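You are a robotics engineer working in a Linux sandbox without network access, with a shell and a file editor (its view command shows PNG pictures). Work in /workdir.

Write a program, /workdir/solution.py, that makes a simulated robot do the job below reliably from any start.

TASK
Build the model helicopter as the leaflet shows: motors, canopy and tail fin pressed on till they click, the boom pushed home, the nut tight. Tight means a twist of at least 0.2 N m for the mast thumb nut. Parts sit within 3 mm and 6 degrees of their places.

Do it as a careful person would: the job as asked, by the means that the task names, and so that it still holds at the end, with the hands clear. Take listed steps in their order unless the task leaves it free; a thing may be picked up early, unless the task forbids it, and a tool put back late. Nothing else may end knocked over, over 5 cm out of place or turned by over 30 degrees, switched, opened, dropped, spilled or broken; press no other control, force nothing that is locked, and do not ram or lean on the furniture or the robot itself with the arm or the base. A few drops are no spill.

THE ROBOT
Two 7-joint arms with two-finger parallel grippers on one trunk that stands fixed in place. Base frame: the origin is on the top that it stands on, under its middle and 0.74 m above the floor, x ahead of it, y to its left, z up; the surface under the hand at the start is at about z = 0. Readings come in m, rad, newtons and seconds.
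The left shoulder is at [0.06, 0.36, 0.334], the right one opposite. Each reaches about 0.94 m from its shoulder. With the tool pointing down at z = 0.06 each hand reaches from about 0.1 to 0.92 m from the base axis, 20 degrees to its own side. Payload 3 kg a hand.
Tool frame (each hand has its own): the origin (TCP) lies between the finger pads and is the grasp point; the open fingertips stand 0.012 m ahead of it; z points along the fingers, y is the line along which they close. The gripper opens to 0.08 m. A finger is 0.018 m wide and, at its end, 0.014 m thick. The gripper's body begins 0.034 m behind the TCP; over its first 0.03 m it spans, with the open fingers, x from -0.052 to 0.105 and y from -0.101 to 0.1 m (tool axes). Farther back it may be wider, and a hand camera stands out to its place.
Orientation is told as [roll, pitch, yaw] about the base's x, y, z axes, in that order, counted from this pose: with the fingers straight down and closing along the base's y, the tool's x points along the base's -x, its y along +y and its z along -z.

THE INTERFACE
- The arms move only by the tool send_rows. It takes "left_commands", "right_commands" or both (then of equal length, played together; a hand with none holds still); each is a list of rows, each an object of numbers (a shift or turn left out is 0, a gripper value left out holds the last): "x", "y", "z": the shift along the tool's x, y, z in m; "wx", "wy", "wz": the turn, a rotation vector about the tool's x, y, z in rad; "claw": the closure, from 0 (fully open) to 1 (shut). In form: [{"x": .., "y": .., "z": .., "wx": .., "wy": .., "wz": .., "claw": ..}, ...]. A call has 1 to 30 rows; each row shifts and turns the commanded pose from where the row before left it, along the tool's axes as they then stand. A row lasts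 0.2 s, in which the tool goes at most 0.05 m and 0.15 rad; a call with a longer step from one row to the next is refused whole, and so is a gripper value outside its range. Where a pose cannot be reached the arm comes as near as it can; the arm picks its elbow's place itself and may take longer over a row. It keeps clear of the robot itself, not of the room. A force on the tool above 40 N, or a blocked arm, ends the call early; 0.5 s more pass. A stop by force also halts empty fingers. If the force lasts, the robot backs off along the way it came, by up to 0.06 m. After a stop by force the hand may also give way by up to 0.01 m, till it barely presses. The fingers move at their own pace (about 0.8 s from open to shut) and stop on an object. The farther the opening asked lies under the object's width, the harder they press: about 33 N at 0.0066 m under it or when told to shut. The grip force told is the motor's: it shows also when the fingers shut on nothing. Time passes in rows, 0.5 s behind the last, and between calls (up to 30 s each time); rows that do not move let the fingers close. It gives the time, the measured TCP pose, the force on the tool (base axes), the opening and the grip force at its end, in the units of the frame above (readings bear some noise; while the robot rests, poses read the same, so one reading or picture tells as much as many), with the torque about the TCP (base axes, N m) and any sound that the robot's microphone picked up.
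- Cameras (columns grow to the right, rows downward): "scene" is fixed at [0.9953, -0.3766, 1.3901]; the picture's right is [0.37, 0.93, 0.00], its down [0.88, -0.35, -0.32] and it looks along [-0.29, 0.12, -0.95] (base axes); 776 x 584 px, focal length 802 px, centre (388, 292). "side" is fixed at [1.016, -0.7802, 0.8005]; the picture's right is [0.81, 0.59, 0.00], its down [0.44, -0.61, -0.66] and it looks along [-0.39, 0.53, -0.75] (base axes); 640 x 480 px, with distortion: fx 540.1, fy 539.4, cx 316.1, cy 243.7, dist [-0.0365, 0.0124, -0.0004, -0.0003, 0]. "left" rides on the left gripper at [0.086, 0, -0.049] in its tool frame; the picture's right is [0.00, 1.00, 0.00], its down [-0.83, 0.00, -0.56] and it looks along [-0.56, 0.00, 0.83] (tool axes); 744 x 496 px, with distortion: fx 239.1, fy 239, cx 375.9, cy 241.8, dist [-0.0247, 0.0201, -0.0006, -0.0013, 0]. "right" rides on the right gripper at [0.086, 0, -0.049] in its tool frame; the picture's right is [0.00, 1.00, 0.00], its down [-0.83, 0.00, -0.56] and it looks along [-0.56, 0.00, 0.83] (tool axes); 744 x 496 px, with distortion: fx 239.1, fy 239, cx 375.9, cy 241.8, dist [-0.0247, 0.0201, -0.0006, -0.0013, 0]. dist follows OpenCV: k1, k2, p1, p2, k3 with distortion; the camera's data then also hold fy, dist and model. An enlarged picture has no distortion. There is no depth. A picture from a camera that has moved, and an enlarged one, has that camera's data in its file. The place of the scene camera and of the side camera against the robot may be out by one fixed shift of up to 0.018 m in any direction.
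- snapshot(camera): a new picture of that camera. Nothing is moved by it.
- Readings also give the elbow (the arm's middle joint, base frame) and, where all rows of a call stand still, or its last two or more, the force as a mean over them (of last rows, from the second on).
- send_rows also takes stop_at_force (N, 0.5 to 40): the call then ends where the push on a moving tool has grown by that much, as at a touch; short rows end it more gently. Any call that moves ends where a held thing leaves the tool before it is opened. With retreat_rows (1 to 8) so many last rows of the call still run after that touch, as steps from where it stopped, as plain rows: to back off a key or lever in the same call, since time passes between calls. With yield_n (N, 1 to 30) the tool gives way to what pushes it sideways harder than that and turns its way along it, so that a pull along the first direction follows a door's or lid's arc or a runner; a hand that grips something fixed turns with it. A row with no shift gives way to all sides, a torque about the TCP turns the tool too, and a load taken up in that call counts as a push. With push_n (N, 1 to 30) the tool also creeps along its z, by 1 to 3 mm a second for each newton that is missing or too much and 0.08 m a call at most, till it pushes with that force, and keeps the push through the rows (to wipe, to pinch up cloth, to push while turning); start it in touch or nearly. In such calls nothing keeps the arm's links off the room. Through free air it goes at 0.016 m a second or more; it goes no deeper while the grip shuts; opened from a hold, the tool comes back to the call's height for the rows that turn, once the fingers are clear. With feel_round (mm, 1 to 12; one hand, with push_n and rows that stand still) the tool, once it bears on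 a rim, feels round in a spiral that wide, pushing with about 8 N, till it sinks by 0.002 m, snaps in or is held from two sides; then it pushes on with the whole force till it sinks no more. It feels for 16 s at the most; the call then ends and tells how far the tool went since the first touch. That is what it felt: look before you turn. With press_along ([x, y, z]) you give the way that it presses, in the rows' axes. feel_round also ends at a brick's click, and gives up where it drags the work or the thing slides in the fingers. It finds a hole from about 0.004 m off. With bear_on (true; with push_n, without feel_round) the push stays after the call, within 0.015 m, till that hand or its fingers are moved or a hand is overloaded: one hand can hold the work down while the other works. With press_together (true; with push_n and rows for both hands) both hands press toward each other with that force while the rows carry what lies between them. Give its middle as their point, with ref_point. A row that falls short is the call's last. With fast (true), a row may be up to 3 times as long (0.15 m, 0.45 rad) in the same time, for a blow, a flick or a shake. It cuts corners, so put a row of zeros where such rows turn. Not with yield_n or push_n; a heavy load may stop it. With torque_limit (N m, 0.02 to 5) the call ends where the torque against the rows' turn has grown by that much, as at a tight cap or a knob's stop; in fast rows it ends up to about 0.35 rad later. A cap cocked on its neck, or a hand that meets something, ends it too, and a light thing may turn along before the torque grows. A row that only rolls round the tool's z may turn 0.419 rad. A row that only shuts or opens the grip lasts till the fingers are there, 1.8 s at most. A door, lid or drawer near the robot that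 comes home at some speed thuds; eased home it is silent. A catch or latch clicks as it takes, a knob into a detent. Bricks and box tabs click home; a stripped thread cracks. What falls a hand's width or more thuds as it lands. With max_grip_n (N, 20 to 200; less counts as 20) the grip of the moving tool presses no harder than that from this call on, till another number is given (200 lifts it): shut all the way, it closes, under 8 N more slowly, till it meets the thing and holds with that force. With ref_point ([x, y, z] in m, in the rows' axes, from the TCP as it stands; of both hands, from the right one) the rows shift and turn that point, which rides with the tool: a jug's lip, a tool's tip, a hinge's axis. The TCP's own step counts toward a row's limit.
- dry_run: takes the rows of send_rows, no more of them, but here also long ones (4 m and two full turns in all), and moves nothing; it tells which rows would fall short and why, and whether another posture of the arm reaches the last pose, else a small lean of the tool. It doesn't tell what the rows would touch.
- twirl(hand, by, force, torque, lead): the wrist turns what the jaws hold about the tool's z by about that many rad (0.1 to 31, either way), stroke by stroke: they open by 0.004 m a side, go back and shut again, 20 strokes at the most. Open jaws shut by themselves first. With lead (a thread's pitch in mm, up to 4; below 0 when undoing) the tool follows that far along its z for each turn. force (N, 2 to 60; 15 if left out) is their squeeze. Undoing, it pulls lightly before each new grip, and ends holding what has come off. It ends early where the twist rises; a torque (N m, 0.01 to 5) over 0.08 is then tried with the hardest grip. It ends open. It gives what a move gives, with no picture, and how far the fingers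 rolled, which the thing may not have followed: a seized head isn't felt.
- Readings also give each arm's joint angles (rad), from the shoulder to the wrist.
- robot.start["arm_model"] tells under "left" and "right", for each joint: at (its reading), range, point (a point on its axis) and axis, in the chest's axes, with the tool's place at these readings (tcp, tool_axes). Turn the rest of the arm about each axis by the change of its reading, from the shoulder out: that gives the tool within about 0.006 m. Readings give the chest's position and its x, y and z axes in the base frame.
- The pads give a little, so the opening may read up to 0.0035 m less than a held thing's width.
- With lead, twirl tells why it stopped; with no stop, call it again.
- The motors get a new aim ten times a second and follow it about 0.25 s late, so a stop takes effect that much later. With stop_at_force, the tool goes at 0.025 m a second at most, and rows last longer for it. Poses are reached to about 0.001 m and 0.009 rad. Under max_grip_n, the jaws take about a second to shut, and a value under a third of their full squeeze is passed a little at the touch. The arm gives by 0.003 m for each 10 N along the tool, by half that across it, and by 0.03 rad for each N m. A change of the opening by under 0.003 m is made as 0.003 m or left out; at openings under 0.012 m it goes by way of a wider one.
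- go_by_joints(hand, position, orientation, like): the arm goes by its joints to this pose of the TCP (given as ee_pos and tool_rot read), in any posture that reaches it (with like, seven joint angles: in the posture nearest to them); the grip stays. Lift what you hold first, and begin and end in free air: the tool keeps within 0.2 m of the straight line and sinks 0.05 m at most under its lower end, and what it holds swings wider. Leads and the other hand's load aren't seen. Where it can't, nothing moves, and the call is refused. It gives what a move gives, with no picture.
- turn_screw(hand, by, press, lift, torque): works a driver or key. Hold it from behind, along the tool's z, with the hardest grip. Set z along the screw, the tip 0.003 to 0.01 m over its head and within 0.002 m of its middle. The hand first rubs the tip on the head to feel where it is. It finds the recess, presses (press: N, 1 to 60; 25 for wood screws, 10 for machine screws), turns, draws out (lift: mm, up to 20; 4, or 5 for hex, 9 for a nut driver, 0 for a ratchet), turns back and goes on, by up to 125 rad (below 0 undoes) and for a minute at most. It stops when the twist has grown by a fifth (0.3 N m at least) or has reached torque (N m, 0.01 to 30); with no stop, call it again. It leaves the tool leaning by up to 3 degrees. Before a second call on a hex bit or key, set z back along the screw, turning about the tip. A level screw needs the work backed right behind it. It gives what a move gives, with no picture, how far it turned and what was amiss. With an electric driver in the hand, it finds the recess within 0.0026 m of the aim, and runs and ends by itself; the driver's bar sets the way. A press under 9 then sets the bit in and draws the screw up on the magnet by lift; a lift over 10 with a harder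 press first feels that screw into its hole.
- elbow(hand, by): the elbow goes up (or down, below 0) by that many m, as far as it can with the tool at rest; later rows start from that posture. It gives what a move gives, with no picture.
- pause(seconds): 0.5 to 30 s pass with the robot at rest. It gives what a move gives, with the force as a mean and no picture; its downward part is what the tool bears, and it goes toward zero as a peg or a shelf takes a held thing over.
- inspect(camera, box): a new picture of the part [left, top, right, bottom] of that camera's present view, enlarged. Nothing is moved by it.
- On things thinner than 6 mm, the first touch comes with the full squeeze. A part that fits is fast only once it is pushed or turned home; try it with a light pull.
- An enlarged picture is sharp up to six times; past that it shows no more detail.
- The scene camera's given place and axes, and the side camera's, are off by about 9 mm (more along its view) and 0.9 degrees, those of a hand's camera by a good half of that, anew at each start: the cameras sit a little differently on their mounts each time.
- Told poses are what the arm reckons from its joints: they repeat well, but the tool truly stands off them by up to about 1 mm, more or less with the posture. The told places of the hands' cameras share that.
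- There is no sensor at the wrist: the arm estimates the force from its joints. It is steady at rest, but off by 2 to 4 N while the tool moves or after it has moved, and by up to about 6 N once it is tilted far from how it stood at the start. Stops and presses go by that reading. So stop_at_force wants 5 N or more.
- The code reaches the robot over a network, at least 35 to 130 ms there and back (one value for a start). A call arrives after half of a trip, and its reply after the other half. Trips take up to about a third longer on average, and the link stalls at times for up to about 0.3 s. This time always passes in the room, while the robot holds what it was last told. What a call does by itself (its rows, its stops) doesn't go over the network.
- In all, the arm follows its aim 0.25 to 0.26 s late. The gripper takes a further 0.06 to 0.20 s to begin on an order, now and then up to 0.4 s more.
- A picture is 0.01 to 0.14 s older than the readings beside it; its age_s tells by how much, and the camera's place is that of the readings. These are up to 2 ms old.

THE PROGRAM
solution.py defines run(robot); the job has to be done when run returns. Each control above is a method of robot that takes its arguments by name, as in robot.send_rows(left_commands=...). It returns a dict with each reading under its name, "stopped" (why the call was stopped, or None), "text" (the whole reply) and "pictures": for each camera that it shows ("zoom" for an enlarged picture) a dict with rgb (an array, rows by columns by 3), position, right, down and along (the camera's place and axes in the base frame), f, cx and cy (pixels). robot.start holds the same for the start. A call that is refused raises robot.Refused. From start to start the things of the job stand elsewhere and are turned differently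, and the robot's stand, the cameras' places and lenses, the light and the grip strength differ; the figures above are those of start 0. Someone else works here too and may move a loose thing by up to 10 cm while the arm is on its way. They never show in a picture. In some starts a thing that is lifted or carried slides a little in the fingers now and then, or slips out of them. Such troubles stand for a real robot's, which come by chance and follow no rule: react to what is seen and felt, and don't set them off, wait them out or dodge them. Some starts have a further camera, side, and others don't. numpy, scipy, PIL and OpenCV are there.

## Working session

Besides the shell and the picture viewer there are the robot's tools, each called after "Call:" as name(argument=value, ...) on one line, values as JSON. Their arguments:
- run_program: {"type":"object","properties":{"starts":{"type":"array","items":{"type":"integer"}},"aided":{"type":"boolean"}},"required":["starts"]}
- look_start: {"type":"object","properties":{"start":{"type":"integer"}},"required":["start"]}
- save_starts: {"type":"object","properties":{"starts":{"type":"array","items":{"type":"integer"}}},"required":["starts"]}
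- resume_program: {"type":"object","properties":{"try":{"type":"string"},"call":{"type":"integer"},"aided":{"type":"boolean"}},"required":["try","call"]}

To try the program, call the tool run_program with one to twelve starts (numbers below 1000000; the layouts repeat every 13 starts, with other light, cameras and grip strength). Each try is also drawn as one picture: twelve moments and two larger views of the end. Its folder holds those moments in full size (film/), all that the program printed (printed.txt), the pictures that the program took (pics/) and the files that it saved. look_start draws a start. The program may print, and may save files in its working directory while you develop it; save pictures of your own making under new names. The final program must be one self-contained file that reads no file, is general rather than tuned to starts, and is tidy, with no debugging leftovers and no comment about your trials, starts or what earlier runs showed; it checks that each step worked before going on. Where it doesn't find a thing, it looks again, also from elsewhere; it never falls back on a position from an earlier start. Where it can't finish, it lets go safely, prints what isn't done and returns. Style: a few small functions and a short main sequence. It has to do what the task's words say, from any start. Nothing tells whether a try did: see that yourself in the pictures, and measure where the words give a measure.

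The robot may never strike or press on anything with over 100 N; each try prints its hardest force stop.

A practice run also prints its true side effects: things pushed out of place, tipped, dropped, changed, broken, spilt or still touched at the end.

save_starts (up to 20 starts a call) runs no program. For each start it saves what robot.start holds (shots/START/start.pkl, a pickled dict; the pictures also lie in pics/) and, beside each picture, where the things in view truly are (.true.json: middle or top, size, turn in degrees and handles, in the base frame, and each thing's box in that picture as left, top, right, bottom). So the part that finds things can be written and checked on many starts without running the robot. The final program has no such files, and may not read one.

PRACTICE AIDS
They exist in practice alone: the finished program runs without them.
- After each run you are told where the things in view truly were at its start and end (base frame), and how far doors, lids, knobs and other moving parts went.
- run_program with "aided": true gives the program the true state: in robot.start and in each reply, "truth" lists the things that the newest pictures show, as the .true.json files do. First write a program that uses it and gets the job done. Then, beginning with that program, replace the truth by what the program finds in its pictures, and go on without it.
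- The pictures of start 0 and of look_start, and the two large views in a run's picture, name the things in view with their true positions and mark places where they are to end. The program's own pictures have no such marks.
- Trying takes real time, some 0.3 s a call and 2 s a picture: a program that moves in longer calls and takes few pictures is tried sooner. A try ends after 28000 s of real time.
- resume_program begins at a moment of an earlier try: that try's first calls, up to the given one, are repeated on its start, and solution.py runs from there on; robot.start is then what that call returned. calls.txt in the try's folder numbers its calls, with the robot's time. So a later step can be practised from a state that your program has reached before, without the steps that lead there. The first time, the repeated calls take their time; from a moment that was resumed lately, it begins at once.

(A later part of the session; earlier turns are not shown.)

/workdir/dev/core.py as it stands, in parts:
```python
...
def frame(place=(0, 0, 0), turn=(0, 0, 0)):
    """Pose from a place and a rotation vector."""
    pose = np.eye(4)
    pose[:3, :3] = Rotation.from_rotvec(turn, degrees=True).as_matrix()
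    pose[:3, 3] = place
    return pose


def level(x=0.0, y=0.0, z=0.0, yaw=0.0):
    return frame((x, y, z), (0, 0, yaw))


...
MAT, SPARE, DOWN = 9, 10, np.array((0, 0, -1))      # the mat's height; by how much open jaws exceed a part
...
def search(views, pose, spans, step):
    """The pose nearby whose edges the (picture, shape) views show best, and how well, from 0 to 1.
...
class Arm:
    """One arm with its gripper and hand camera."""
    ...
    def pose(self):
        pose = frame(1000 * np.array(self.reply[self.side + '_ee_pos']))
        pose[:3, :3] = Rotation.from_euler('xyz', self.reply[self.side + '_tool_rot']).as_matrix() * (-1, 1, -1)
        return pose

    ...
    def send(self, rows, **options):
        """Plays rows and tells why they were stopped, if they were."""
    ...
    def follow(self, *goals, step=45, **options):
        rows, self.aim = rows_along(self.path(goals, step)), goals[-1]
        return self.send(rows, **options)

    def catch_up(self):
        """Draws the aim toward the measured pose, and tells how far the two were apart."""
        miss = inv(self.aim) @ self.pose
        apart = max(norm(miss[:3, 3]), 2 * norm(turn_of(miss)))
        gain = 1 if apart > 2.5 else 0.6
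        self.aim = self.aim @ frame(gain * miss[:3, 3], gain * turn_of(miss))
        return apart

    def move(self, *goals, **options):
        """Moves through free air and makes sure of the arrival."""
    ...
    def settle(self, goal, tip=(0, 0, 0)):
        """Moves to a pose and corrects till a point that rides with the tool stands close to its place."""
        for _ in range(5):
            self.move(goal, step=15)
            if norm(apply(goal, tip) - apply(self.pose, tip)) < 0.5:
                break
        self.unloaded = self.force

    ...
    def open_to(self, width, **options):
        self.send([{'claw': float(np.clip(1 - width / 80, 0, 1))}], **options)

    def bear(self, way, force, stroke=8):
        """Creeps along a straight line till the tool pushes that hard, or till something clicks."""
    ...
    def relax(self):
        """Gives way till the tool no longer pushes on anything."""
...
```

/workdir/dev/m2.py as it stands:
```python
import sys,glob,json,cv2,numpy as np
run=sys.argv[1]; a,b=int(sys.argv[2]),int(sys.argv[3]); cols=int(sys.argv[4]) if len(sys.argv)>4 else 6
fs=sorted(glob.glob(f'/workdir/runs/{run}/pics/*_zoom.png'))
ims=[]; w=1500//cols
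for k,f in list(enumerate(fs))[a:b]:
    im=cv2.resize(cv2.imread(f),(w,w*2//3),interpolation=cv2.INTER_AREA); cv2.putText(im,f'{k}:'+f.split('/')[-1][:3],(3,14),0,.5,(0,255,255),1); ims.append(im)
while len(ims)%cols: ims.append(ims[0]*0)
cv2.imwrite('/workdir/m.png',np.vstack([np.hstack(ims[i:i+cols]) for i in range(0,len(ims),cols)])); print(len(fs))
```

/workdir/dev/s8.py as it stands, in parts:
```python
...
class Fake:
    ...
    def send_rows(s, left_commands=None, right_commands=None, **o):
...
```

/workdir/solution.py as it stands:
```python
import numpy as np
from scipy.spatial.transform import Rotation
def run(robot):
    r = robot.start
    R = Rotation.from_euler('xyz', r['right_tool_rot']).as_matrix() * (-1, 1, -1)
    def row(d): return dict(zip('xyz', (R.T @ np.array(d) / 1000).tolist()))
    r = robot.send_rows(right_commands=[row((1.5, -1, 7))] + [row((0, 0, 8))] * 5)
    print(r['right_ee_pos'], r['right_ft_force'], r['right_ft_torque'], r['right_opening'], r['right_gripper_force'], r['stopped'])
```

```bash
cd /workdir; cat > dev/f1.py <<'EOF'

def bare_arm(robot, side):
    reply = robot.pause(seconds=0.5)
    arm = Arm.__new__(Arm); arm.__dict__.update(robot=robot, side=side, reply=reply, least_heading=-75 if side == 'left' else 25, clicked=False, part=None, held=None, source=None, taken=None, width=None, steadies=None)
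    arm.shoulder = np.array((60, 360 if side == 'left' else -360, 334.)); arm.aim, arm.unloaded = arm.pose, arm.force
    return arm
def run(robot):
    arm = bare_arm(robot, 'right')
    goal0 = level(z=2.5) @ arm.pose
    arm.send([{'x': 0.004, 'z': -0.006}]); arm.aim = arm.pose
    arm.move(level(z=20) @ goal0)
    rng = np.random.default_rng(1)
    for k in range(24):
        goal = frame(rng.normal(0, (0.6, 0.6, 0.4))) @ goal0
        arm.move(level(z=2) @ goal, step=5, stop_at_force=10)
        arm.settle(goal)
        start = arm.aim
        arm.bear(DOWN, 14, 8)
        f = arm.force - arm.unloaded; d = (start - arm.aim)[:3, 3]; p = arm.pose[:3, 3]
        stopped = arm.follow(start, level(z=40) @ start, step=10)
        print(k, p, 'F', f, 'back', d, 'stopped', stopped and stopped[:70])
        if stopped: arm.open_to(0); arm.move(level(z=20) @ goal0)
        else: arm.catch_up()
EOF
cat dev/core.py dev/f1.py > solution.py; sed -i 's/^def bare_arm/np.set_printoptions(suppress=True, precision=1)\ndef bare_arm/' solution.py; cmp dev/core.py old/solution_033.py
```

```text
(no output)
```

Call:
resume_program(try="033_start800", call=170, aided=true)

```text
start 800: the program ran to its end; ended at 446 s after 248 calls; force stops 5, the hardest at 40 N; side effects: none; picture: runs/037_start800/film.png
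truly, at the start (base frame, m): helicopter chassis middle [0.508, -0.273, 0.104], turned 90.0 degrees; flight battery middle [0.428, -0.427, 0.019], turned 94.0 degrees; white main gear middle [0.451, 0.14, 0.016], turned 90.0 degrees; grey main gear middle [0.554, 0.14, 0.016], turned 90.0 degrees; swash plate middle [0.648, -0.221, 0.016], turned 90.0 degrees; mast sleeve middle [0.647, -0.161, 0.022], turned 90.0 degrees; black rotor middle [0.539, -0.62, 0.017], turned -180.0 degrees; yellow rotor middle [0.539, -0.56, 0.017], turned -180.0 degrees; balance bar middle [0.519, -0.504, 0.016], turned 90.0 degrees; tail boom middle [0.652, 0.064, 0.03], turned 90.0 degrees; red motor middle [0.648, -0.341, 0.026], turned 90.0 degrees; blue motor middle [0.648, -0.286, 0.033], turned 90.0 degrees; helicopter canopy middle [0.638, -0.429, 0.031], turned 90.0 degrees; mast thumb nut middle [0.647, -0.106, 0.019], turned 90.0 degrees; tail fin middle [0.572, 0.05, 0.03], turned 90.0 degrees; helicopter leaflet middle [0.238, -0.276, 0.133], turned 89.0 degrees
truly, at the end (base frame, m): helicopter chassis middle [0.507, -0.274, 0.104], turned 90.0 degrees; flight battery middle [0.508, -0.34, 0.051], turned 90.0 degrees; white main gear middle [0.451, 0.14, 0.016], turned 90.0 degrees; grey main gear middle [0.554, 0.14, 0.016], turned 90.0 degrees; swash plate middle [0.648, -0.221, 0.016], turned 90.0 degrees; mast sleeve middle [0.647, -0.161, 0.022], turned 90.0 degrees; black rotor middle [0.539, -0.62, 0.017], turned -180.0 degrees; yellow rotor middle [0.539, -0.56, 0.017], turned -180.0 degrees; balance bar middle [0.519, -0.504, 0.016], turned 90.0 degrees; tail boom middle [0.652, 0.064, 0.03], turned 90.0 degrees; red motor middle [0.507, -0.299, 0.059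], turned 46.0 degrees; blue motor middle [0.507, -0.227, 0.065], turned -134.0 degrees; helicopter canopy middle [0.638, -0.429, 0.031], turned 90.0 degrees; mast thumb nut middle [0.647, -0.106, 0.019], turned 90.0 degrees; tail fin middle [0.572, 0.05, 0.03], turned 90.0 degrees; helicopter project board middle [0.538, -0.232, 0.011], turned 90.0 degrees
0 [ 508.4 -333.7   76.1] F [ 0.2 -0.4 14.1] back [ 1.1 -0.2  7.7] stopped None
1 [ 507.7 -333.8   76. ] F [ 1.1  1.1 12.6] back [ 1.6 -0.   7.2] stopped None
2 [ 508.1 -334.3   76.1] F [-4.2 -0.4 14. ] back [ 0.4 -0.4  8. ] stopped stopped in row 2 (right hand): the force on the tool passed its limit 
3 [ 508.8 -334.2   75.9] F [-1.9  2.3 14.4] back [ 1.  -0.   7.2] stopped None
4 [ 507.3 -333.8   75.9] F [ 1.6  2.6 13.3] back [ 2.3 -0.1  7.1] stopped stopped in row 2 (right hand): the force on the tool passed its limit 
5 [ 508.8 -334.4   76.1] F [ 1.   0.6 15.2] back [ 2.3 -0.   8.4] stopped None
6 [ 507.8 -334.    76. ] F [ 2.6  0.6 12.9] back [ 1.6 -0.3  7.9] stopped stopped in row 2 (right hand): the force on the tool passed its limit 
7 [ 508.4 -333.8   75.9] F [-0.2  1.1 15.3] back [ 1.4 -0.6  8.3] stopped None
8 [ 506.5 -335.8   76. ] F [-1.4 -0.8 12.8] back [ 1.  -1.9  7.2] stopped None
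9 [ 508.4 -334.2   76.2] F [ 1.7  2.5 12.8] back [ 1.1 -0.   7.2] stopped None
10 [ 509.5 -335.6   76. ] F [ 1.2 -1.  13.3] back [ 2.  -1.3  7.8] stopped None
11 [ 509.7 -334.2   76.2] F [-1.   0.3 13.2] back [ 1.2 -0.1  8.3] stopped None
12 [ 507.9 -335.6   76.1] F [ 2.8  1.2 12.8] back [ 1.8 -0.3  8.1] stopped None
13 [ 508.  -335.7   76. ] F [ 1.8  0.9 15. ] back [2.9 0.2 8.2] stopped None
14 [ 507.7 -334.1   76.1] F [-1.7  1.4 13.2] back [1.9 0.  7.2] stopped None
15 [ 508.  -334.2   76. ] F [ 0.6  2.7 13.1] back [2.1 0.6 7.2] stopped None
16 [ 508.9 -333.7   76. ] F [ 0.9  0.  12.7] back [ 1.8 -0.3  7.9] stopped None
17 [ 508.9 -334.7   76.1] F [ 2.2 -1.5 13.4] back [ 1.3 -0.9  7.8] stopped None
18 [ 509.  -335.1   75.8] F [ 0.3  0.1 13.9] back [ 1.7 -1.   8. ] stopped None
19 [ 507.9 -334.9   76.1] F [-1.7  0.8 14.7] back [ 1.4 -0.6  6.9] stopped None
20 [ 508.5 -334.3   75.7] F [ 1.7  0.4 13.6] back [ 2.  -0.4  6.9] stopped None
21 [ 507.8 -334.4   75.8] F [ 1.2  1.8 13.4] back [1.3 0.5 7.1] stopped stopped in row 2 (right hand): the force on the tool passed its limit 
22 [ 508.4 -334.2   76.1] F [ 1.1  0.7 12.7] back [2.  0.  6.4] stopped None
23 [ 508.2 -334.    76. ] F [-1.3 -0.1 14.5] back [ 1.6 -0.3  6.9] stopped None
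```

```bash
cd /workdir; python3 - <<'EOF'
s=open('dev/f1.py').read()
s=s[:s.index('    for k in range(24):')]+'''    count = {}
    for k in range(90):
        mode = ('quick', 'relax', 'slow')[k % 3]
        goal = frame(rng.normal((-0.4, 0.3, 0), (0.3, 0.3, 0.4))) @ goal0
        arm.move(level(z=2) @ goal, step=5, stop_at_force=10)
        arm.settle(goal)
        start = arm.aim
        arm.bear(DOWN, 14, 8)
        f = arm.force - arm.unloaded; d = (start - arm.aim)[:3, 3]; p = arm.pose[:3, 3]
        before = arm.reply['text']
        if mode == 'relax': arm.relax()
        if mode == 'slow': arm.follow(start, step=2)
        stopped = arm.follow(start, level(z=16) @ start, step=10)
        import re
        n = re.search(r'stops so far: (\\d+)', arm.reply['text']); n = int(n.group(1)) if n else 0
        if n > count.get('n', 0): count[mode] = count.get(mode, 0) + 1; print(k, mode, p, 'F', f, 'back', d, 'stopped', stopped and stopped[:70], arm.reply['right_ft_force'])
        count['n'] = n
        if stopped: arm.open_to(0); arm.move(level(z=20) @ goal0)
        else: arm.catch_up()
    print(count)
'''
open('dev/f2.py','w').write('np.set_printoptions(suppress=True, precision=1)\n'+s)
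EOF
cat dev/core.py dev/f2.py > solution.py
```

```text
(no output)
```

Call:
resume_program(try="033_start800", call=170, aided=true)

```text
start 800: the program ran to its end; ended at 1001 s after 922 calls; force stops 2, the hardest at 40 N; side effects: none; picture: runs/038_start800/film.png
truly, at the start (base frame, m): helicopter chassis middle [0.508, -0.273, 0.104], turned 90.0 degrees; flight battery middle [0.428, -0.427, 0.019], turned 94.0 degrees; white main gear middle [0.451, 0.14, 0.016], turned 90.0 degrees; grey main gear middle [0.554, 0.14, 0.016], turned 90.0 degrees; swash plate middle [0.648, -0.221, 0.016], turned 90.0 degrees; mast sleeve middle [0.647, -0.161, 0.022], turned 90.0 degrees; black rotor middle [0.539, -0.62, 0.017], turned -180.0 degrees; yellow rotor middle [0.539, -0.56, 0.017], turned -180.0 degrees; balance bar middle [0.519, -0.504, 0.016], turned 90.0 degrees; tail boom middle [0.652, 0.064, 0.03], turned 90.0 degrees; red motor middle [0.648, -0.341, 0.026], turned 90.0 degrees; blue motor middle [0.648, -0.286, 0.033], turned 90.0 degrees; helicopter canopy middle [0.638, -0.429, 0.031], turned 90.0 degrees; mast thumb nut middle [0.647, -0.106, 0.019], turned 90.0 degrees; tail fin middle [0.572, 0.05, 0.03], turned 90.0 degrees; helicopter leaflet middle [0.238, -0.276, 0.133], turned 89.0 degrees
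truly, at the end (base frame, m): helicopter chassis middle [0.504, -0.278, 0.104], turned 89.0 degrees; flight battery middle [0.504, -0.345, 0.051], turned 89.0 degrees; white main gear middle [0.451, 0.14, 0.016], turned 90.0 degrees; grey main gear middle [0.554, 0.14, 0.016], turned 90.0 degrees; swash plate middle [0.648, -0.222, 0.016], turned 90.0 degrees; mast sleeve middle [0.647, -0.162, 0.022], turned 90.0 degrees; black rotor middle [0.539, -0.62, 0.017], turned -180.0 degrees; yellow rotor middle [0.539, -0.56, 0.017], turned -180.0 degrees; balance bar middle [0.519, -0.504, 0.016], turned 90.0 degrees; tail boom middle [0.652, 0.064, 0.03], turned 90.0 degrees; red motor middle [0.504, -0.303, 0.059], turned 45.0 degrees; blue motor middle [0.505, -0.231, 0.065], turned -135.0 degrees; helicopter canopy middle [0.638, -0.43, 0.031], turned 90.0 degrees; mast thumb nut middle [0.647, -0.107, 0.019], turned 90.0 degrees; tail fin middle [0.572, 0.049, 0.03], turned 90.0 degrees; helicopter project board middle [0.538, -0.232, 0.011], turned 90.0 degrees
0 quick [ 508.  -333.9   75.9] F [-0.9  4.6 15.4] back [2.2 0.7 8.5] stopped stopped in row 2 (right hand): the force on the tool passed its limit  [-0.8, 0.9, 0.5]
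{'quick': 1, 'n': 2}
```

View /workdir/runs/035_start800/pics/200_zoom.png

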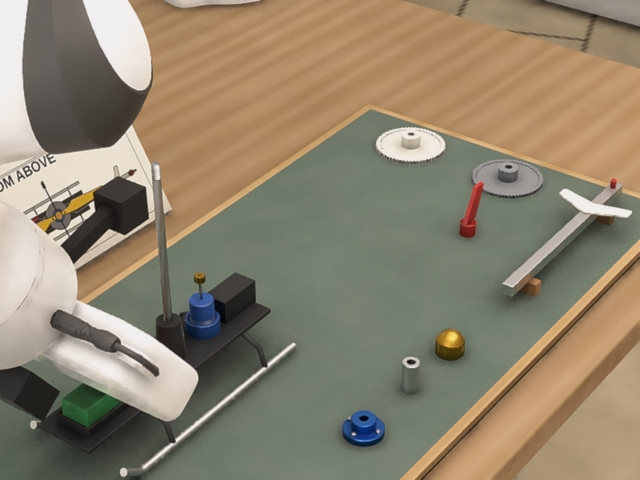

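```bash
cd /workdir; python3 - <<'EOF'
s=open('dev/f1.py').read()
s=s[:s.index('def run(robot):')]+'''def stops(arm):
    n = re.search(r'stops so far: (\\d+)', arm.reply['text']); return int(n.group(1)) if n else 0
def run(robot):
    arm = bare_arm(robot, 'right')
    goal0 = level(z=2.5) @ arm.pose
    arm.unloaded = arm.force - (0, 1.5, 13.5)
    arm.relax(); print('first', stops(arm))
    arm.move(level(z=20) @ goal0)
    rng = np.random.default_rng(1); hits = []
    for k in range(16):
        goal = frame(rng.normal((-0.7, 0.2, 0), (0.3, 0.3, 0.4))) @ goal0
        arm.move(level(z=2) @ goal, step=5, stop_at_force=10)
        arm.settle(goal)
        start = arm.aim
        arm.bear(DOWN, 14, 8)
        n = stops(arm); p = arm.pose[:3, 3]
        if MODE == 'relax': arm.relax()
        if MODE == 'slow': arm.follow(start, step=1.5)
        stopped = arm.follow(start, level(z=40) @ start, step=10)
        if stops(arm) > n: hits.append((k, p))
        if stopped: arm.open_to(0); arm.move(level(z=20) @ goal0)
        else: arm.catch_up()
    print(MODE, stops(arm), hits)
'''
open('dev/f3.py','w').write('np.set_printoptions(suppress=True, precision=1)\n'+s)
EOF
(cat dev/core.py dev/f3.py; echo "MODE='quick'") > solution.py
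```

```text
(no output)
```

Call:
resume_program(try="033_start800", call=170, aided=true)

```text
start 800: the program ran to its end; ended at 370 s after 162 calls; force stops 0; side effects: none; picture: runs/039_start800/film.png
truly, at the start (base frame, m): helicopter chassis middle [0.508, -0.273, 0.104], turned 90.0 degrees; flight battery middle [0.428, -0.427, 0.019], turned 94.0 degrees; white main gear middle [0.451, 0.14, 0.016], turned 90.0 degrees; grey main gear middle [0.554, 0.14, 0.016], turned 90.0 degrees; swash plate middle [0.648, -0.221, 0.016], turned 90.0 degrees; mast sleeve middle [0.647, -0.161, 0.022], turned 90.0 degrees; black rotor middle [0.539, -0.62, 0.017], turned -180.0 degrees; yellow rotor middle [0.539, -0.56, 0.017], turned -180.0 degrees; balance bar middle [0.519, -0.504, 0.016], turned 90.0 degrees; tail boom middle [0.652, 0.064, 0.03], turned 90.0 degrees; red motor middle [0.648, -0.341, 0.026], turned 90.0 degrees; blue motor middle [0.648, -0.286, 0.033], turned 90.0 degrees; helicopter canopy middle [0.638, -0.429, 0.031], turned 90.0 degrees; mast thumb nut middle [0.647, -0.106, 0.019], turned 90.0 degrees; tail fin middle [0.572, 0.05, 0.03], turned 90.0 degrees; helicopter leaflet middle [0.238, -0.276, 0.133], turned 89.0 degrees
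truly, at the end (base frame, m): helicopter chassis middle [0.507, -0.273, 0.104], turned 90.0 degrees; flight battery middle [0.507, -0.34, 0.051], turned 90.0 degrees; white main gear middle [0.451, 0.14, 0.016], turned 90.0 degrees; grey main gear middle [0.554, 0.14, 0.016], turned 90.0 degrees; swash plate middle [0.648, -0.221, 0.016], turned 90.0 degrees; mast sleeve middle [0.647, -0.161, 0.022], turned 90.0 degrees; black rotor middle [0.539, -0.62, 0.017], turned -180.0 degrees; yellow rotor middle [0.539, -0.56, 0.017], turned -180.0 degrees; balance bar middle [0.519, -0.504, 0.016], turned 90.0 degrees; tail boom middle [0.652, 0.064, 0.03], turned 90.0 degrees; red motor middle [0.506, -0.298, 0.059], turned 45.0 degrees; blue motor middle [0.507, -0.226, 0.065], turned -134.0 degrees; helicopter canopy middle [0.638, -0.429, 0.031], turned 90.0 degrees; mast thumb nut middle [0.647, -0.106, 0.019], turned 90.0 degrees; tail fin middle [0.572, 0.05, 0.03], turned 90.0 degrees; helicopter project board middle [0.538, -0.232, 0.011], turned 90.0 degrees
first 0
quick 0 []
```

```bash
cd /workdir; (cat dev/core.py dev/f3.py; echo "MODE='relax'") > solution.py
```

```text
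(no output)
```

Call:
resume_program(try="033_start800", call=170, aided=true)

```text
start 800: the program ran to its end; ended at 392 s after 193 calls; force stops 0; side effects: none; picture: runs/040_start800/film.png
truly, at the start (base frame, m): helicopter chassis middle [0.508, -0.273, 0.104], turned 90.0 degrees; flight battery middle [0.428, -0.427, 0.019], turned 94.0 degrees; white main gear middle [0.451, 0.14, 0.016], turned 90.0 degrees; grey main gear middle [0.554, 0.14, 0.016], turned 90.0 degrees; swash plate middle [0.648, -0.221, 0.016], turned 90.0 degrees; mast sleeve middle [0.647, -0.161, 0.022], turned 90.0 degrees; black rotor middle [0.539, -0.62, 0.017], turned -180.0 degrees; yellow rotor middle [0.539, -0.56, 0.017], turned -180.0 degrees; balance bar middle [0.519, -0.504, 0.016], turned 90.0 degrees; tail boom middle [0.652, 0.064, 0.03], turned 90.0 degrees; red motor middle [0.648, -0.341, 0.026], turned 90.0 degrees; blue motor middle [0.648, -0.286, 0.033], turned 90.0 degrees; helicopter canopy middle [0.638, -0.429, 0.031], turned 90.0 degrees; mast thumb nut middle [0.647, -0.106, 0.019], turned 90.0 degrees; tail fin middle [0.572, 0.05, 0.03], turned 90.0 degrees; helicopter leaflet middle [0.238, -0.276, 0.133], turned 89.0 degrees
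truly, at the end (base frame, m): helicopter chassis middle [0.506, -0.274, 0.104], turned 89.0 degrees; flight battery middle [0.505, -0.341, 0.051], turned 89.0 degrees; white main gear middle [0.451, 0.14, 0.016], turned 90.0 degrees; grey main gear middle [0.554, 0.14, 0.016], turned 90.0 degrees; swash plate middle [0.648, -0.221, 0.016], turned 90.0 degrees; mast sleeve middle [0.647, -0.161, 0.022], turned 90.0 degrees; black rotor middle [0.539, -0.62, 0.017], turned -180.0 degrees; yellow rotor middle [0.539, -0.56, 0.017], turned -180.0 degrees; balance bar middle [0.519, -0.504, 0.016], turned 90.0 degrees; tail boom middle [0.652, 0.064, 0.03], turned 90.0 degrees; red motor middle [0.505, -0.299, 0.059], turned 45.0 degrees; blue motor middle [0.506, -0.227, 0.065], turned -135.0 degrees; helicopter canopy middle [0.638, -0.429, 0.031], turned 90.0 degrees; mast thumb nut middle [0.647, -0.106, 0.019], turned 90.0 degrees; tail fin middle [0.572, 0.05, 0.03], turned 90.0 degrees; helicopter project board middle [0.538, -0.232, 0.011], turned 90.0 degrees
first 0
relax 0 []
```

```bash
cd /workdir; (cat dev/core.py dev/f3.py; echo "MODE='slow'") > solution.py
```

```text
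(no output)
```

Call:
resume_program(try="033_start800", call=170, aided=true)

```text
start 800: the program ran to its end; ended at 393 s after 176 calls; force stops 1, the hardest at 40 N; side effects: none; picture: runs/041_start800/film.png
truly, at the start (base frame, m): helicopter chassis middle [0.508, -0.273, 0.104], turned 90.0 degrees; flight battery middle [0.428, -0.427, 0.019], turned 94.0 degrees; white main gear middle [0.451, 0.14, 0.016], turned 90.0 degrees; grey main gear middle [0.554, 0.14, 0.016], turned 90.0 degrees; swash plate middle [0.648, -0.221, 0.016], turned 90.0 degrees; mast sleeve middle [0.647, -0.161, 0.022], turned 90.0 degrees; black rotor middle [0.539, -0.62, 0.017], turned -180.0 degrees; yellow rotor middle [0.539, -0.56, 0.017], turned -180.0 degrees; balance bar middle [0.519, -0.504, 0.016], turned 90.0 degrees; tail boom middle [0.652, 0.064, 0.03], turned 90.0 degrees; red motor middle [0.648, -0.341, 0.026], turned 90.0 degrees; blue motor middle [0.648, -0.286, 0.033], turned 90.0 degrees; helicopter canopy middle [0.638, -0.429, 0.031], turned 90.0 degrees; mast thumb nut middle [0.647, -0.106, 0.019], turned 90.0 degrees; tail fin middle [0.572, 0.05, 0.03], turned 90.0 degrees; helicopter leaflet middle [0.238, -0.276, 0.133], turned 89.0 degrees
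truly, at the end (base frame, m): helicopter chassis middle [0.507, -0.274, 0.104], turned 90.0 degrees; flight battery middle [0.507, -0.341, 0.051], turned 90.0 degrees; white main gear middle [0.451, 0.14, 0.016], turned 90.0 degrees; grey main gear middle [0.554, 0.14, 0.016], turned 90.0 degrees; swash plate middle [0.648, -0.221, 0.016], turned 90.0 degrees; mast sleeve middle [0.647, -0.161, 0.022], turned 90.0 degrees; black rotor middle [0.539, -0.62, 0.017], turned -180.0 degrees; yellow rotor middle [0.539, -0.56, 0.017], turned -180.0 degrees; balance bar middle [0.519, -0.504, 0.016], turned 90.0 degrees; tail boom middle [0.652, 0.064, 0.03], turned 90.0 degrees; red motor middle [0.507, -0.299, 0.059], turned 45.0 degrees; blue motor middle [0.507, -0.227, 0.065], turned -134.0 degrees; helicopter canopy middle [0.638, -0.429, 0.031], turned 90.0 degrees; mast thumb nut middle [0.647, -0.106, 0.019], turned 90.0 degrees; tail fin middle [0.572, 0.05, 0.03], turned 90.0 degrees; helicopter project board middle [0.538, -0.232, 0.011], turned 90.0 degrees
first 0
slow 1 [(2, array([ 507.3, -334.3,   76.2]))]
```

```bash
cd /workdir; cp old/solution_033.py solution.py; md5sum solution.py runs/033_start80?/solution.py | awk '{print $1}' | sort | uniq -c; for s in 801 802 806; do python3 dev/m2.py 033_start$s 6 200 12; cp m.png m_$s.png; done
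```

```text
     11 83ae30e0b9460d0bd4a1d3945582c451
119
123
134
```

View /workdir/m_806.png

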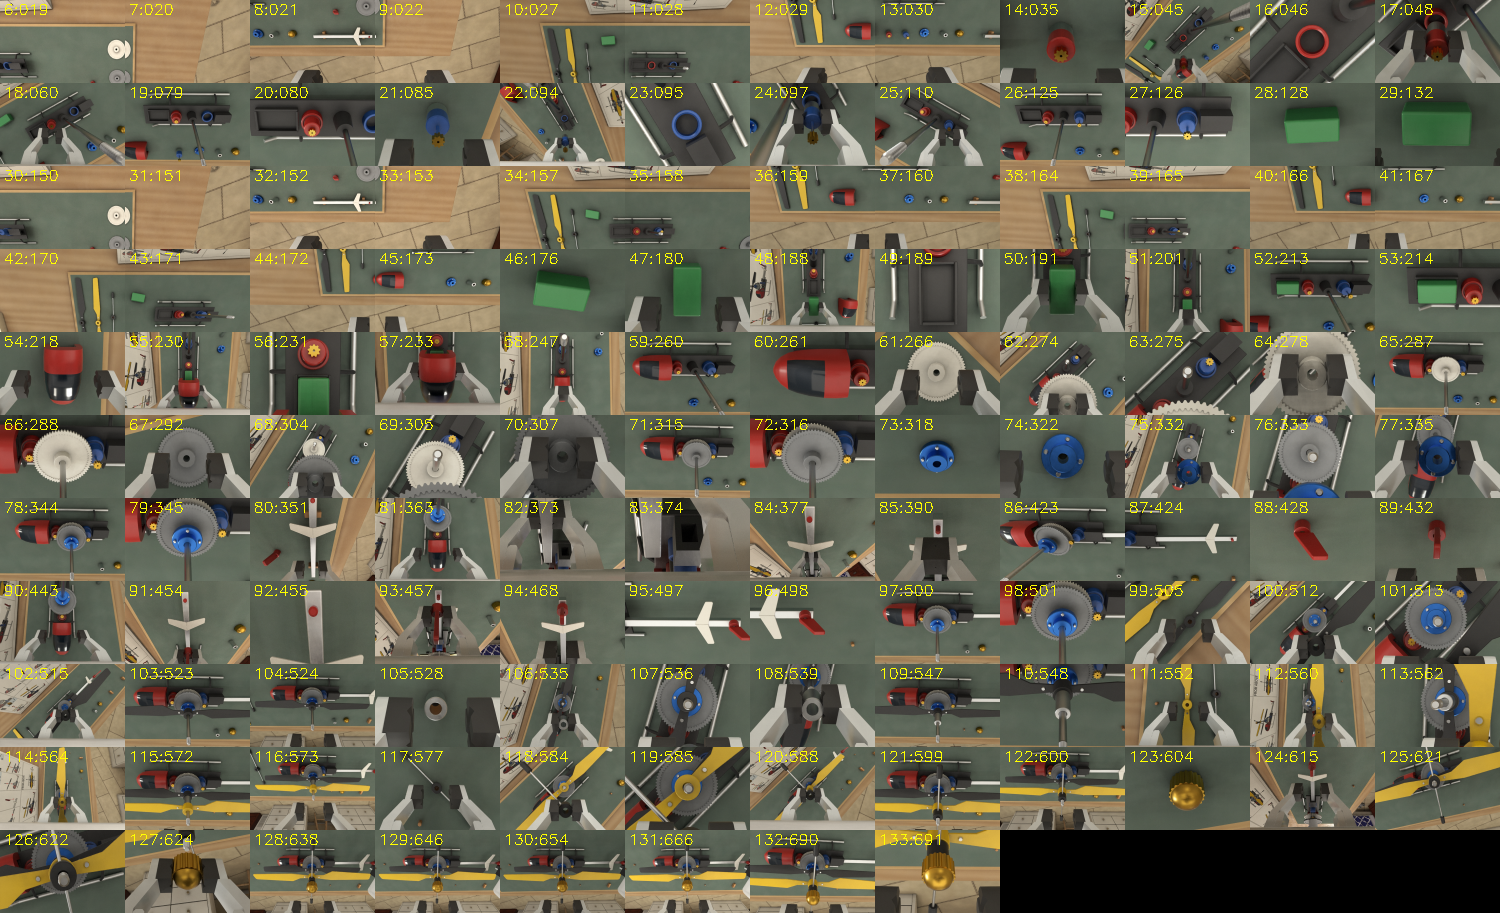

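View /workdir/m_802.png

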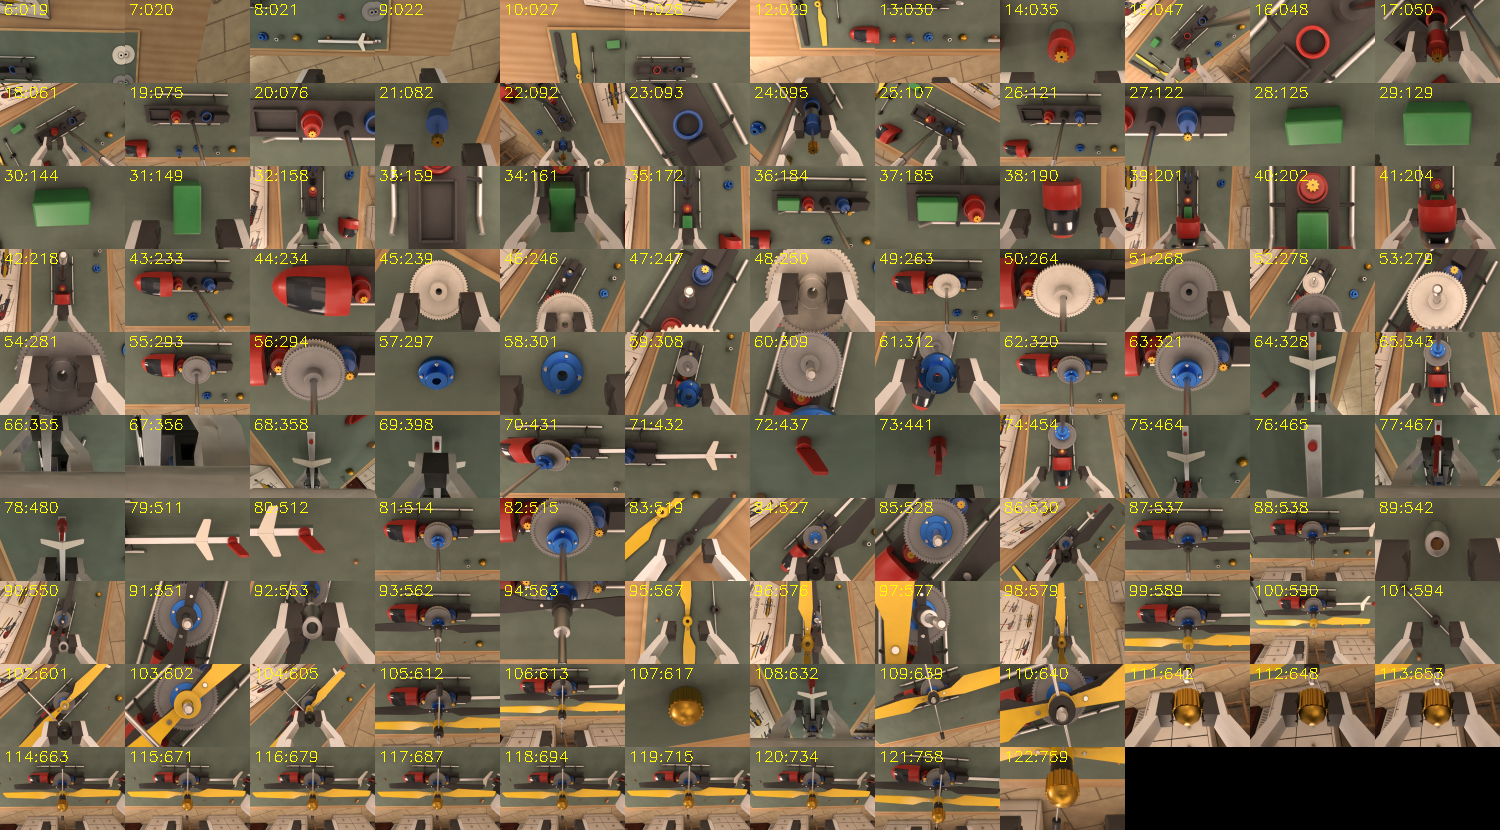

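View /workdir/m_801.png

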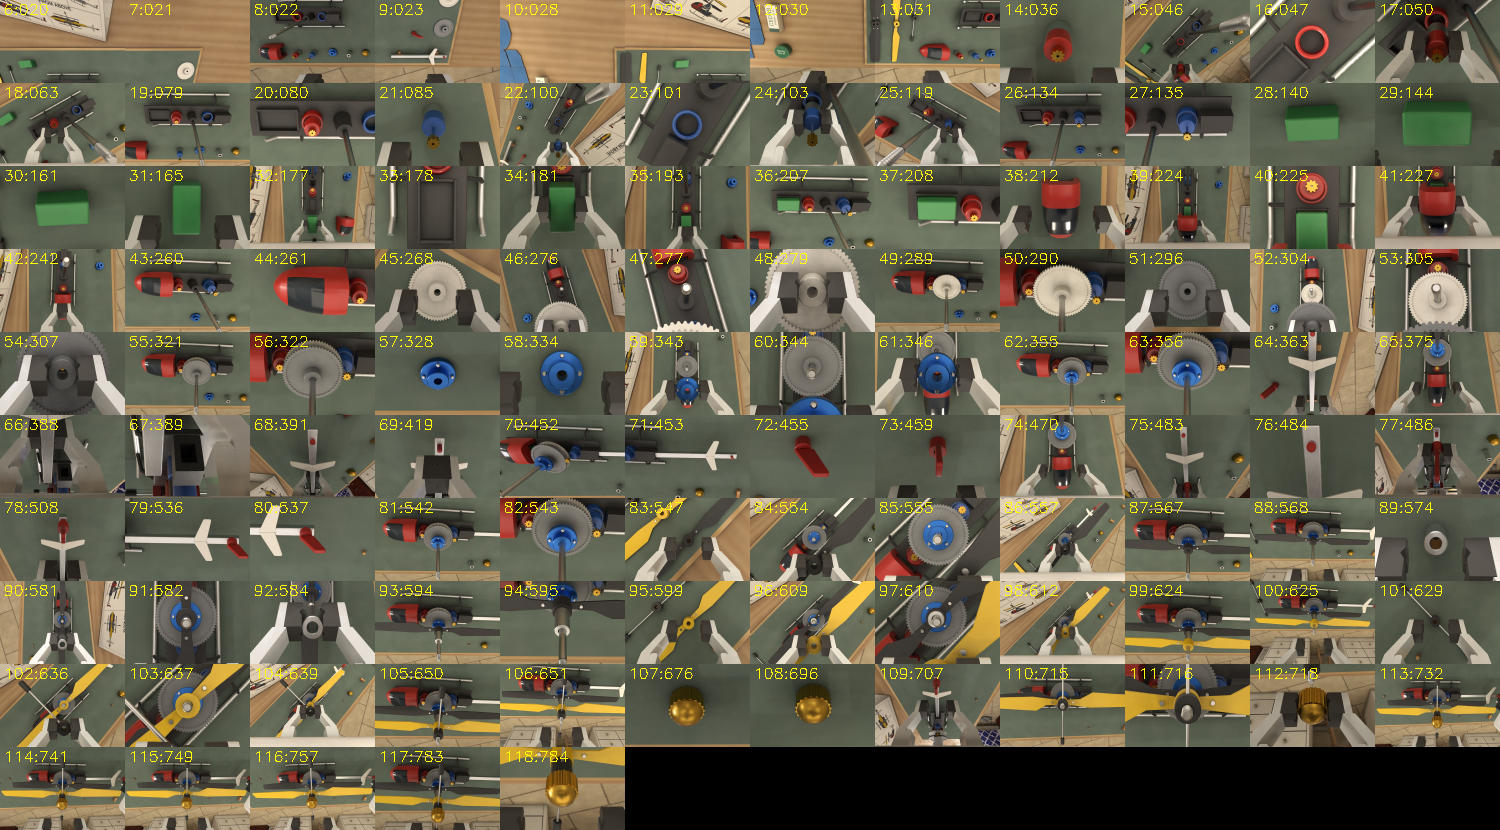

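```bash
cd /workdir; grep -l "torque_limit" dev/*.py; tail -45 runs/033_start802/calls.txt | tr '\n' ';'; echo; echo; sed -n 104,128p runs/033_start806/calls.txt | tr '\n' ';'; echo; echo; sed -n 98,122p runs/033_start808/calls.txt | tr '\n' ';'; echo; grep -n inspect runs/033_start808/calls.txt | sed -n 48,52p | tr '\n' ';'; echo; sed -n 160,180p runs/033_start808/calls.txt | tr '\n' ';'
```

```text
dev/core.py
dev/dbg.py
dev/s8.py
663 1033.0 s send_rows;664 1035.2 s send_rows;665 1035.9 s send_rows;666 1037.1 s send_rows;667 1042.8 s send_rows;668 1043.8 s send_rows;669 1045.4 s send_rows;670 1046.3 s send_rows;671 1050.1 s send_rows;672 1051.2 s send_rows;673 1052.8 s send_rows;674 1054.0 s send_rows;675 1056.0 s send_rows;676 1056.9 s send_rows;677 1057.9 s send_rows;678 1069.8 s twirl;679 1071.2 s send_rows;680 1072.5 s send_rows;681 1072.6 s inspect;682 1074.0 s send_rows;683 1076.1 s send_rows;684 1076.9 s send_rows;685 1078.0 s send_rows;686 1079.8 s send_rows;687 1080.8 s send_rows;688 1081.7 s send_rows;689 1082.9 s send_rows;690 1087.5 s send_rows;691 1088.4 s send_rows;692 1090.0 s send_rows;693 1091.1 s send_rows;694 1093.5 s send_rows;695 1094.4 s send_rows;696 1095.4 s send_rows;697 1096.7 s send_rows;698 1097.6 s send_rows;699 1098.5 s send_rows;700 1099.9 s send_rows;701 1101.5 s send_rows;702 1104.8 s send_rows;703 1106.0 s send_rows;704 1106.2 s inspect;705 1108.0 s inspect;706 1109.2 s send_rows;707 1111.6 s send_rows;

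104 136.6 s send_rows;105 138.6 s send_rows;106 141.5 s send_rows;107 141.5 s inspect;108 141.9 s inspect;109 144.1 s send_rows;110 144.2 s inspect;111 144.6 s dry_run;112 146.2 s send_rows;113 147.6 s send_rows;114 147.6 s inspect;115 148.5 s send_rows;116 150.6 s send_rows;117 151.4 s send_rows;118 152.2 s send_rows;119 153.7 s send_rows;120 155.0 s send_rows;121 157.5 s dry_run;122 159.2 s send_rows;123 160.0 s send_rows;124 160.9 s send_rows;125 162.7 s send_rows;126 164.3 s send_rows;127 166.8 s send_rows;128 168.3 s send_rows;

98 140.3 s send_rows;99 140.4 s inspect;100 140.7 s inspect;101 143.0 s send_rows;102 143.0 s inspect;103 143.4 s dry_run;104 145.0 s send_rows;105 146.1 s send_rows;106 146.2 s inspect;107 147.0 s send_rows;108 149.2 s send_rows;109 150.0 s send_rows;110 150.7 s send_rows;111 151.5 s send_rows;112 152.4 s send_rows;113 153.2 s send_rows;114 154.9 s send_rows;115 156.2 s send_rows;116 156.9 s send_rows;117 158.1 s send_rows;118 159.9 s send_rows;119 162.4 s send_rows;120 164.9 s send_rows;121 165.7 s send_rows;122 165.8 s inspect;
150:150 198.5 s inspect;164:164 220.7 s inspect;168:168 226.7 s inspect;180:180 244.5 s inspect;181:181 244.6 s inspect;
160 216.1 s send_rows;161 217.1 s send_rows;162 218.4 s send_rows;163 220.6 s send_rows;164 220.7 s inspect;165 221.1 s dry_run;166 225.7 s send_rows;167 226.7 s send_rows;168 226.7 s inspect;169 227.6 s send_rows;170 229.7 s send_rows;171 230.5 s send_rows;172 231.5 s send_rows;173 233.0 s send_rows;174 233.7 s send_rows;175 234.7 s send_rows;176 236.5 s send_rows;177 240.6 s send_rows;178 242.9 s send_rows;179 244.5 s send_rows;180 244.5 s inspect;
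```

```bash
cd /workdir; for f in $(grep -l "wz': -" dev/*.py); do echo "## $f"; grep -n -B8 -A8 "wz': -" $f | cut -c1-220 | head -50; done
```

```text
(no output)
```

```bash
cd /workdir; cat > solution.py <<'EOF'
import numpy as np
def run(robot):
    r = robot.start
    side = max(('left', 'right'), key=lambda s: r[s + '_ee_pos'][2] * (r[s + '_ee_pos'][2] < 0.25))
    def nut():
        t = robot.snapshot(camera=side).get('truth', [])
        return [(x['name'][-8:], x['yaw']) for x in t if 'nut' in x['name'] or 'chassis' in x['name']]
    def send(rows, **k): return robot.send_rows(**{side + '_commands': rows}, **k)
    print(side, r[side + '_ee_pos'], r[side + '_opening'], nut())
    r = send([{'claw': 1.0}]); print('shut', r[side + '_opening'], r[side + '_gripper_force'], r[side + '_ft_torque'], nut())
    for k in range(16):
        r = send([{'wz': -0.012}, {}, {}])
        print(k, 'tool yaw %.1f' % np.degrees(r[side + '_tool_rot'][2]), 'torque z', r[side + '_ft_torque'][2], nut())
EOF
```

```text
(no output)
```

Call:
resume_program(try="033_start802", call=696, aided=true)

```text
start 802: the program ran to its end; ended at 1117 s after 35 calls; force stops 0; side effects: kh nut is still touched; kh fin is still touched; picture: runs/042_start802/film.png
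truly, at the start (base frame, m): helicopter chassis middle [0.516, -0.257, 0.104], turned 89.0 degrees; flight battery middle [0.434, -0.41, 0.019], turned 93.0 degrees; white main gear middle [0.465, 0.157, 0.016], turned 89.0 degrees; grey main gear middle [0.568, 0.156, 0.016], turned 89.0 degrees; swash plate middle [0.656, -0.207, 0.016], turned 89.0 degrees; mast sleeve middle [0.657, -0.147, 0.022], turned 89.0 degrees; black rotor middle [0.542, -0.604, 0.017], turned 179.0 degrees; yellow rotor middle [0.542, -0.544, 0.017], turned 179.0 degrees; balance bar middle [0.523, -0.488, 0.016], turned 89.0 degrees; tail boom middle [0.664, 0.077, 0.03], turned 89.0 degrees; red motor middle [0.655, -0.327, 0.026], turned 89.0 degrees; blue motor middle [0.655, -0.272, 0.033], turned 89.0 degrees; helicopter canopy middle [0.644, -0.415, 0.031], turned 89.0 degrees; mast thumb nut middle [0.658, -0.092, 0.019], turned 89.0 degrees; tail fin middle [0.584, 0.064, 0.03], turned 89.0 degrees; helicopter project board middle [0.546, -0.216, 0.011], turned 89.0 degrees
truly, at the end (base frame, m): helicopter chassis middle [0.5, -0.257, 0.104], turned 88.0 degrees; flight battery middle [0.498, -0.322, 0.051], turned 88.0 degrees; white main gear middle [0.5, -0.246, 0.078], turned 87.0 degrees; grey main gear middle [0.5, -0.246, 0.092], turned 132.0 degrees; swash plate middle [0.5, -0.246, 0.105], turned 88.0 degrees; mast sleeve middle [0.5, -0.246, 0.141], turned 89.0 degrees; black rotor middle [0.5, -0.246, 0.12], turned -91.0 degrees; yellow rotor middle [0.5, -0.246, 0.162], turned 89.0 degrees; balance bar middle [0.5, -0.246, 0.177], turned 89.0 degrees; tail boom middle [0.508, -0.095, 0.053], turned 87.0 degrees; red motor middle [0.499, -0.281, 0.059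], turned 43.0 degrees; blue motor middle [0.502, -0.21, 0.065], turned -137.0 degrees; helicopter canopy middle [0.497, -0.338, 0.063], turned 88.0 degrees; mast thumb nut middle [0.5, -0.246, 0.196], turned 93.0 degrees; tail fin middle [0.513, -0.004, 0.074], turned 86.0 degrees; helicopter project board middle [0.546, -0.217, 0.011], turned 89.0 degrees
right [0.5024, -0.2455, 0.2003] 0.0336 [(' chassis', 85.0), ('humb nut', 91.0)]
shut 0.0211 34.8 [0.26, -0.26, -0.13] [(' chassis', 85.0), ('humb nut', 91.0)]
0 tool yaw -2.7 torque z -0.32 [(' chassis', 85.0), ('humb nut', 91.0)]
1 tool yaw -1.9 torque z -0.31 [(' chassis', 86.0), ('humb nut', 92.0)]
2 tool yaw -1.2 torque z -0.3 [(' chassis', 87.0), ('humb nut', 92.0)]
3 tool yaw -1.0 torque z -0.35 [(' chassis', 87.0), ('humb nut', 92.0)]
4 tool yaw 0.2 torque z -0.34 [(' chassis', 88.0), ('humb nut', 93.0)]
5 tool yaw 0.8 torque z -0.34 [(' chassis', 88.0), ('humb nut', 93.0)]
6 tool yaw 1.4 torque z -0.38 [(' chassis', 88.0), ('humb nut', 93.0)]
7 tool yaw 2.1 torque z -0.36 [(' chassis', 88.0), ('humb nut', 93.0)]
8 tool yaw 2.8 torque z -0.32 [(' chassis', 88.0), ('humb nut', 93.0)]
9 tool yaw 3.5 torque z -0.34 [(' chassis', 88.0), ('humb nut', 93.0)]
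10 tool yaw 4.2 torque z -0.26 [(' chassis', 88.0), ('humb nut', 93.0)]
11 tool yaw 5.0 torque z -0.24 [(' chassis', 88.0), ('humb nut', 93.0)]
12 tool yaw 5.7 torque z -0.18 [(' chassis', 88.0), ('humb nut', 93.0)]
13 tool yaw 6.5 torque z -0.21 [(' chassis', 88.0), ('humb nut', 93.0)]
14 tool yaw 6.9 torque z -0.18 [(' chassis', 88.0), ('humb nut', 93.0)]
15 tool yaw 7.7 torque z -0.16 [(' chassis', 88.0), ('humb nut', 93.0)]
```

```bash
cd /workdir; cat > solution.py <<'EOF'
def run(robot):
    print('\n'.join(l for l in robot.start['text'].split('\n') if l.startswith(('right_ee', 'right_open', 'stop', 'heard', 'the '))))
EOF
```

```text
(no output)
```

Call:
resume_program(try="033_start806", call=122, aided=true)

```text
start 806: the program ran to its end; ended at 159 s after 0 calls; force stops 0; side effects: none; picture: runs/043_start806/film.png
truly, at the start (base frame, m): helicopter chassis middle [0.502, -0.273, 0.104], turned 90.0 degrees; flight battery middle [0.422, -0.427, 0.019], turned 94.0 degrees; white main gear middle [0.447, 0.14, 0.016], turned 90.0 degrees; grey main gear middle [0.55, 0.14, 0.016], turned 90.0 degrees; swash plate middle [0.642, -0.222, 0.016], turned 90.0 degrees; mast sleeve middle [0.642, -0.162, 0.022], turned 90.0 degrees; black rotor middle [0.532, -0.62, 0.017], turned -180.0 degrees; yellow rotor middle [0.532, -0.56, 0.017], turned -180.0 degrees; balance bar middle [0.512, -0.504, 0.016], turned 90.0 degrees; tail boom middle [0.647, 0.063, 0.03], turned 90.0 degrees; red motor middle [0.642, -0.342, 0.026], turned 90.0 degrees; blue motor middle [0.642, -0.287, 0.033], turned 90.0 degrees; helicopter canopy middle [0.632, -0.43, 0.031], turned 90.0 degrees; mast thumb nut middle [0.642, -0.107, 0.019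], turned 90.0 degrees; tail fin middle [0.567, 0.049, 0.03], turned 90.0 degrees; helicopter project board middle [0.532, -0.232, 0.011], turned 90.0 degrees
truly, at the end (base frame, m): helicopter chassis middle [0.501, -0.273, 0.104], turned 90.0 degrees; flight battery middle [0.447, -0.432, 0.019], turned 80.0 degrees; white main gear middle [0.447, 0.14, 0.016], turned 90.0 degrees; grey main gear middle [0.55, 0.14, 0.016], turned 90.0 degrees; swash plate middle [0.642, -0.222, 0.016], turned 90.0 degrees; mast sleeve middle [0.642, -0.162, 0.022], turned 90.0 degrees; black rotor middle [0.532, -0.62, 0.017], turned -180.0 degrees; yellow rotor middle [0.532, -0.56, 0.017], turned -180.0 degrees; balance bar middle [0.512, -0.504, 0.016], turned 90.0 degrees; tail boom middle [0.647, 0.063, 0.03], turned 90.0 degrees; red motor middle [0.501, -0.298, 0.059], turned 45.0 degrees; blue motor middle [0.501, -0.226, 0.065], turned -134.0 degrees; helicopter canopy middle [0.632, -0.43, 0.031], turned 90.0 degrees; mast thumb nut middle [0.642, -0.107, 0.019], turned 90.0 degrees; tail fin middle [0.567, 0.049, 0.03], turned 90.0 degrees; helicopter project board middle [0.532, -0.232, 0.011], turned 90.0 degrees
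right_ee_pos: [0.4768, -0.4381, 0.0596]
right_opening: 0.0046
stopped in row 6 (right hand): the held thing left the tool; the commanded pose is now the measured one
```

Call:
resume_program(try="033_start808", call=115, aided=true)

```text
start 808: the program ran to its end; ended at 156 s after 0 calls; force stops 0; side effects: none; picture: runs/044_start808/film.png
truly, at the start (base frame, m): helicopter chassis middle [0.565, -0.214, 0.104], turned 91.0 degrees; flight battery middle [0.487, -0.368, 0.019], turned 95.0 degrees; white main gear middle [0.506, 0.199, 0.016], turned 91.0 degrees; grey main gear middle [0.609, 0.2, 0.016], turned 91.0 degrees; swash plate middle [0.705, -0.161, 0.016], turned 91.0 degrees; mast sleeve middle [0.704, -0.101, 0.022], turned 91.0 degrees; black rotor middle [0.599, -0.56, 0.017], turned -179.0 degrees; yellow rotor middle [0.599, -0.5, 0.017], turned -179.0 degrees; balance bar middle [0.578, -0.444, 0.016], turned 91.0 degrees; tail boom middle [0.707, 0.124, 0.03], turned 91.0 degrees; red motor middle [0.706, -0.281, 0.026], turned 91.0 degrees; blue motor middle [0.706, -0.226, 0.033], turned 91.0 degrees; helicopter canopy middle [0.697, -0.369, 0.031], turned 91.0 degrees; mast thumb nut middle [0.704, -0.046, 0.019], turned 91.0 degrees; tail fin middle [0.627, 0.109, 0.03], turned 91.0 degrees; helicopter leaflet middle [0.309, -0.269, 0.133], turned 90.0 degrees
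truly, at the end (base frame, m): helicopter chassis middle [0.564, -0.213, 0.104], turned 91.0 degrees; flight battery middle [0.487, -0.368, 0.019], turned 95.0 degrees; white main gear middle [0.506, 0.199, 0.016], turned 91.0 degrees; grey main gear middle [0.609, 0.2, 0.016], turned 91.0 degrees; swash plate middle [0.705, -0.161, 0.016], turned 91.0 degrees; mast sleeve middle [0.704, -0.101, 0.022], turned 91.0 degrees; black rotor middle [0.599, -0.56, 0.017], turned -179.0 degrees; yellow rotor middle [0.599, -0.5, 0.017], turned -179.0 degrees; balance bar middle [0.578, -0.444, 0.016], turned 91.0 degrees; tail boom middle [0.707, 0.124, 0.03], turned 91.0 degrees; red motor middle [0.565, -0.238, 0.059], turned 136.0 degrees; blue motor middle [0.564, -0.166, 0.065], turned -134.0 degrees; helicopter canopy middle [0.697, -0.369, 0.031], turned 91.0 degrees; mast thumb nut middle [0.704, -0.046, 0.019], turned 91.0 degrees; tail fin middle [0.627, 0.109, 0.03], turned 91.0 degrees; helicopter leaflet middle [0.309, -0.269, 0.133], turned 90.0 degrees
right_ee_pos: [0.4861, -0.3678, 0.0601]
right_opening: 0.0119
stopped in row 4 (right hand): the held thing left the tool; the commanded pose is now the measured one
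```

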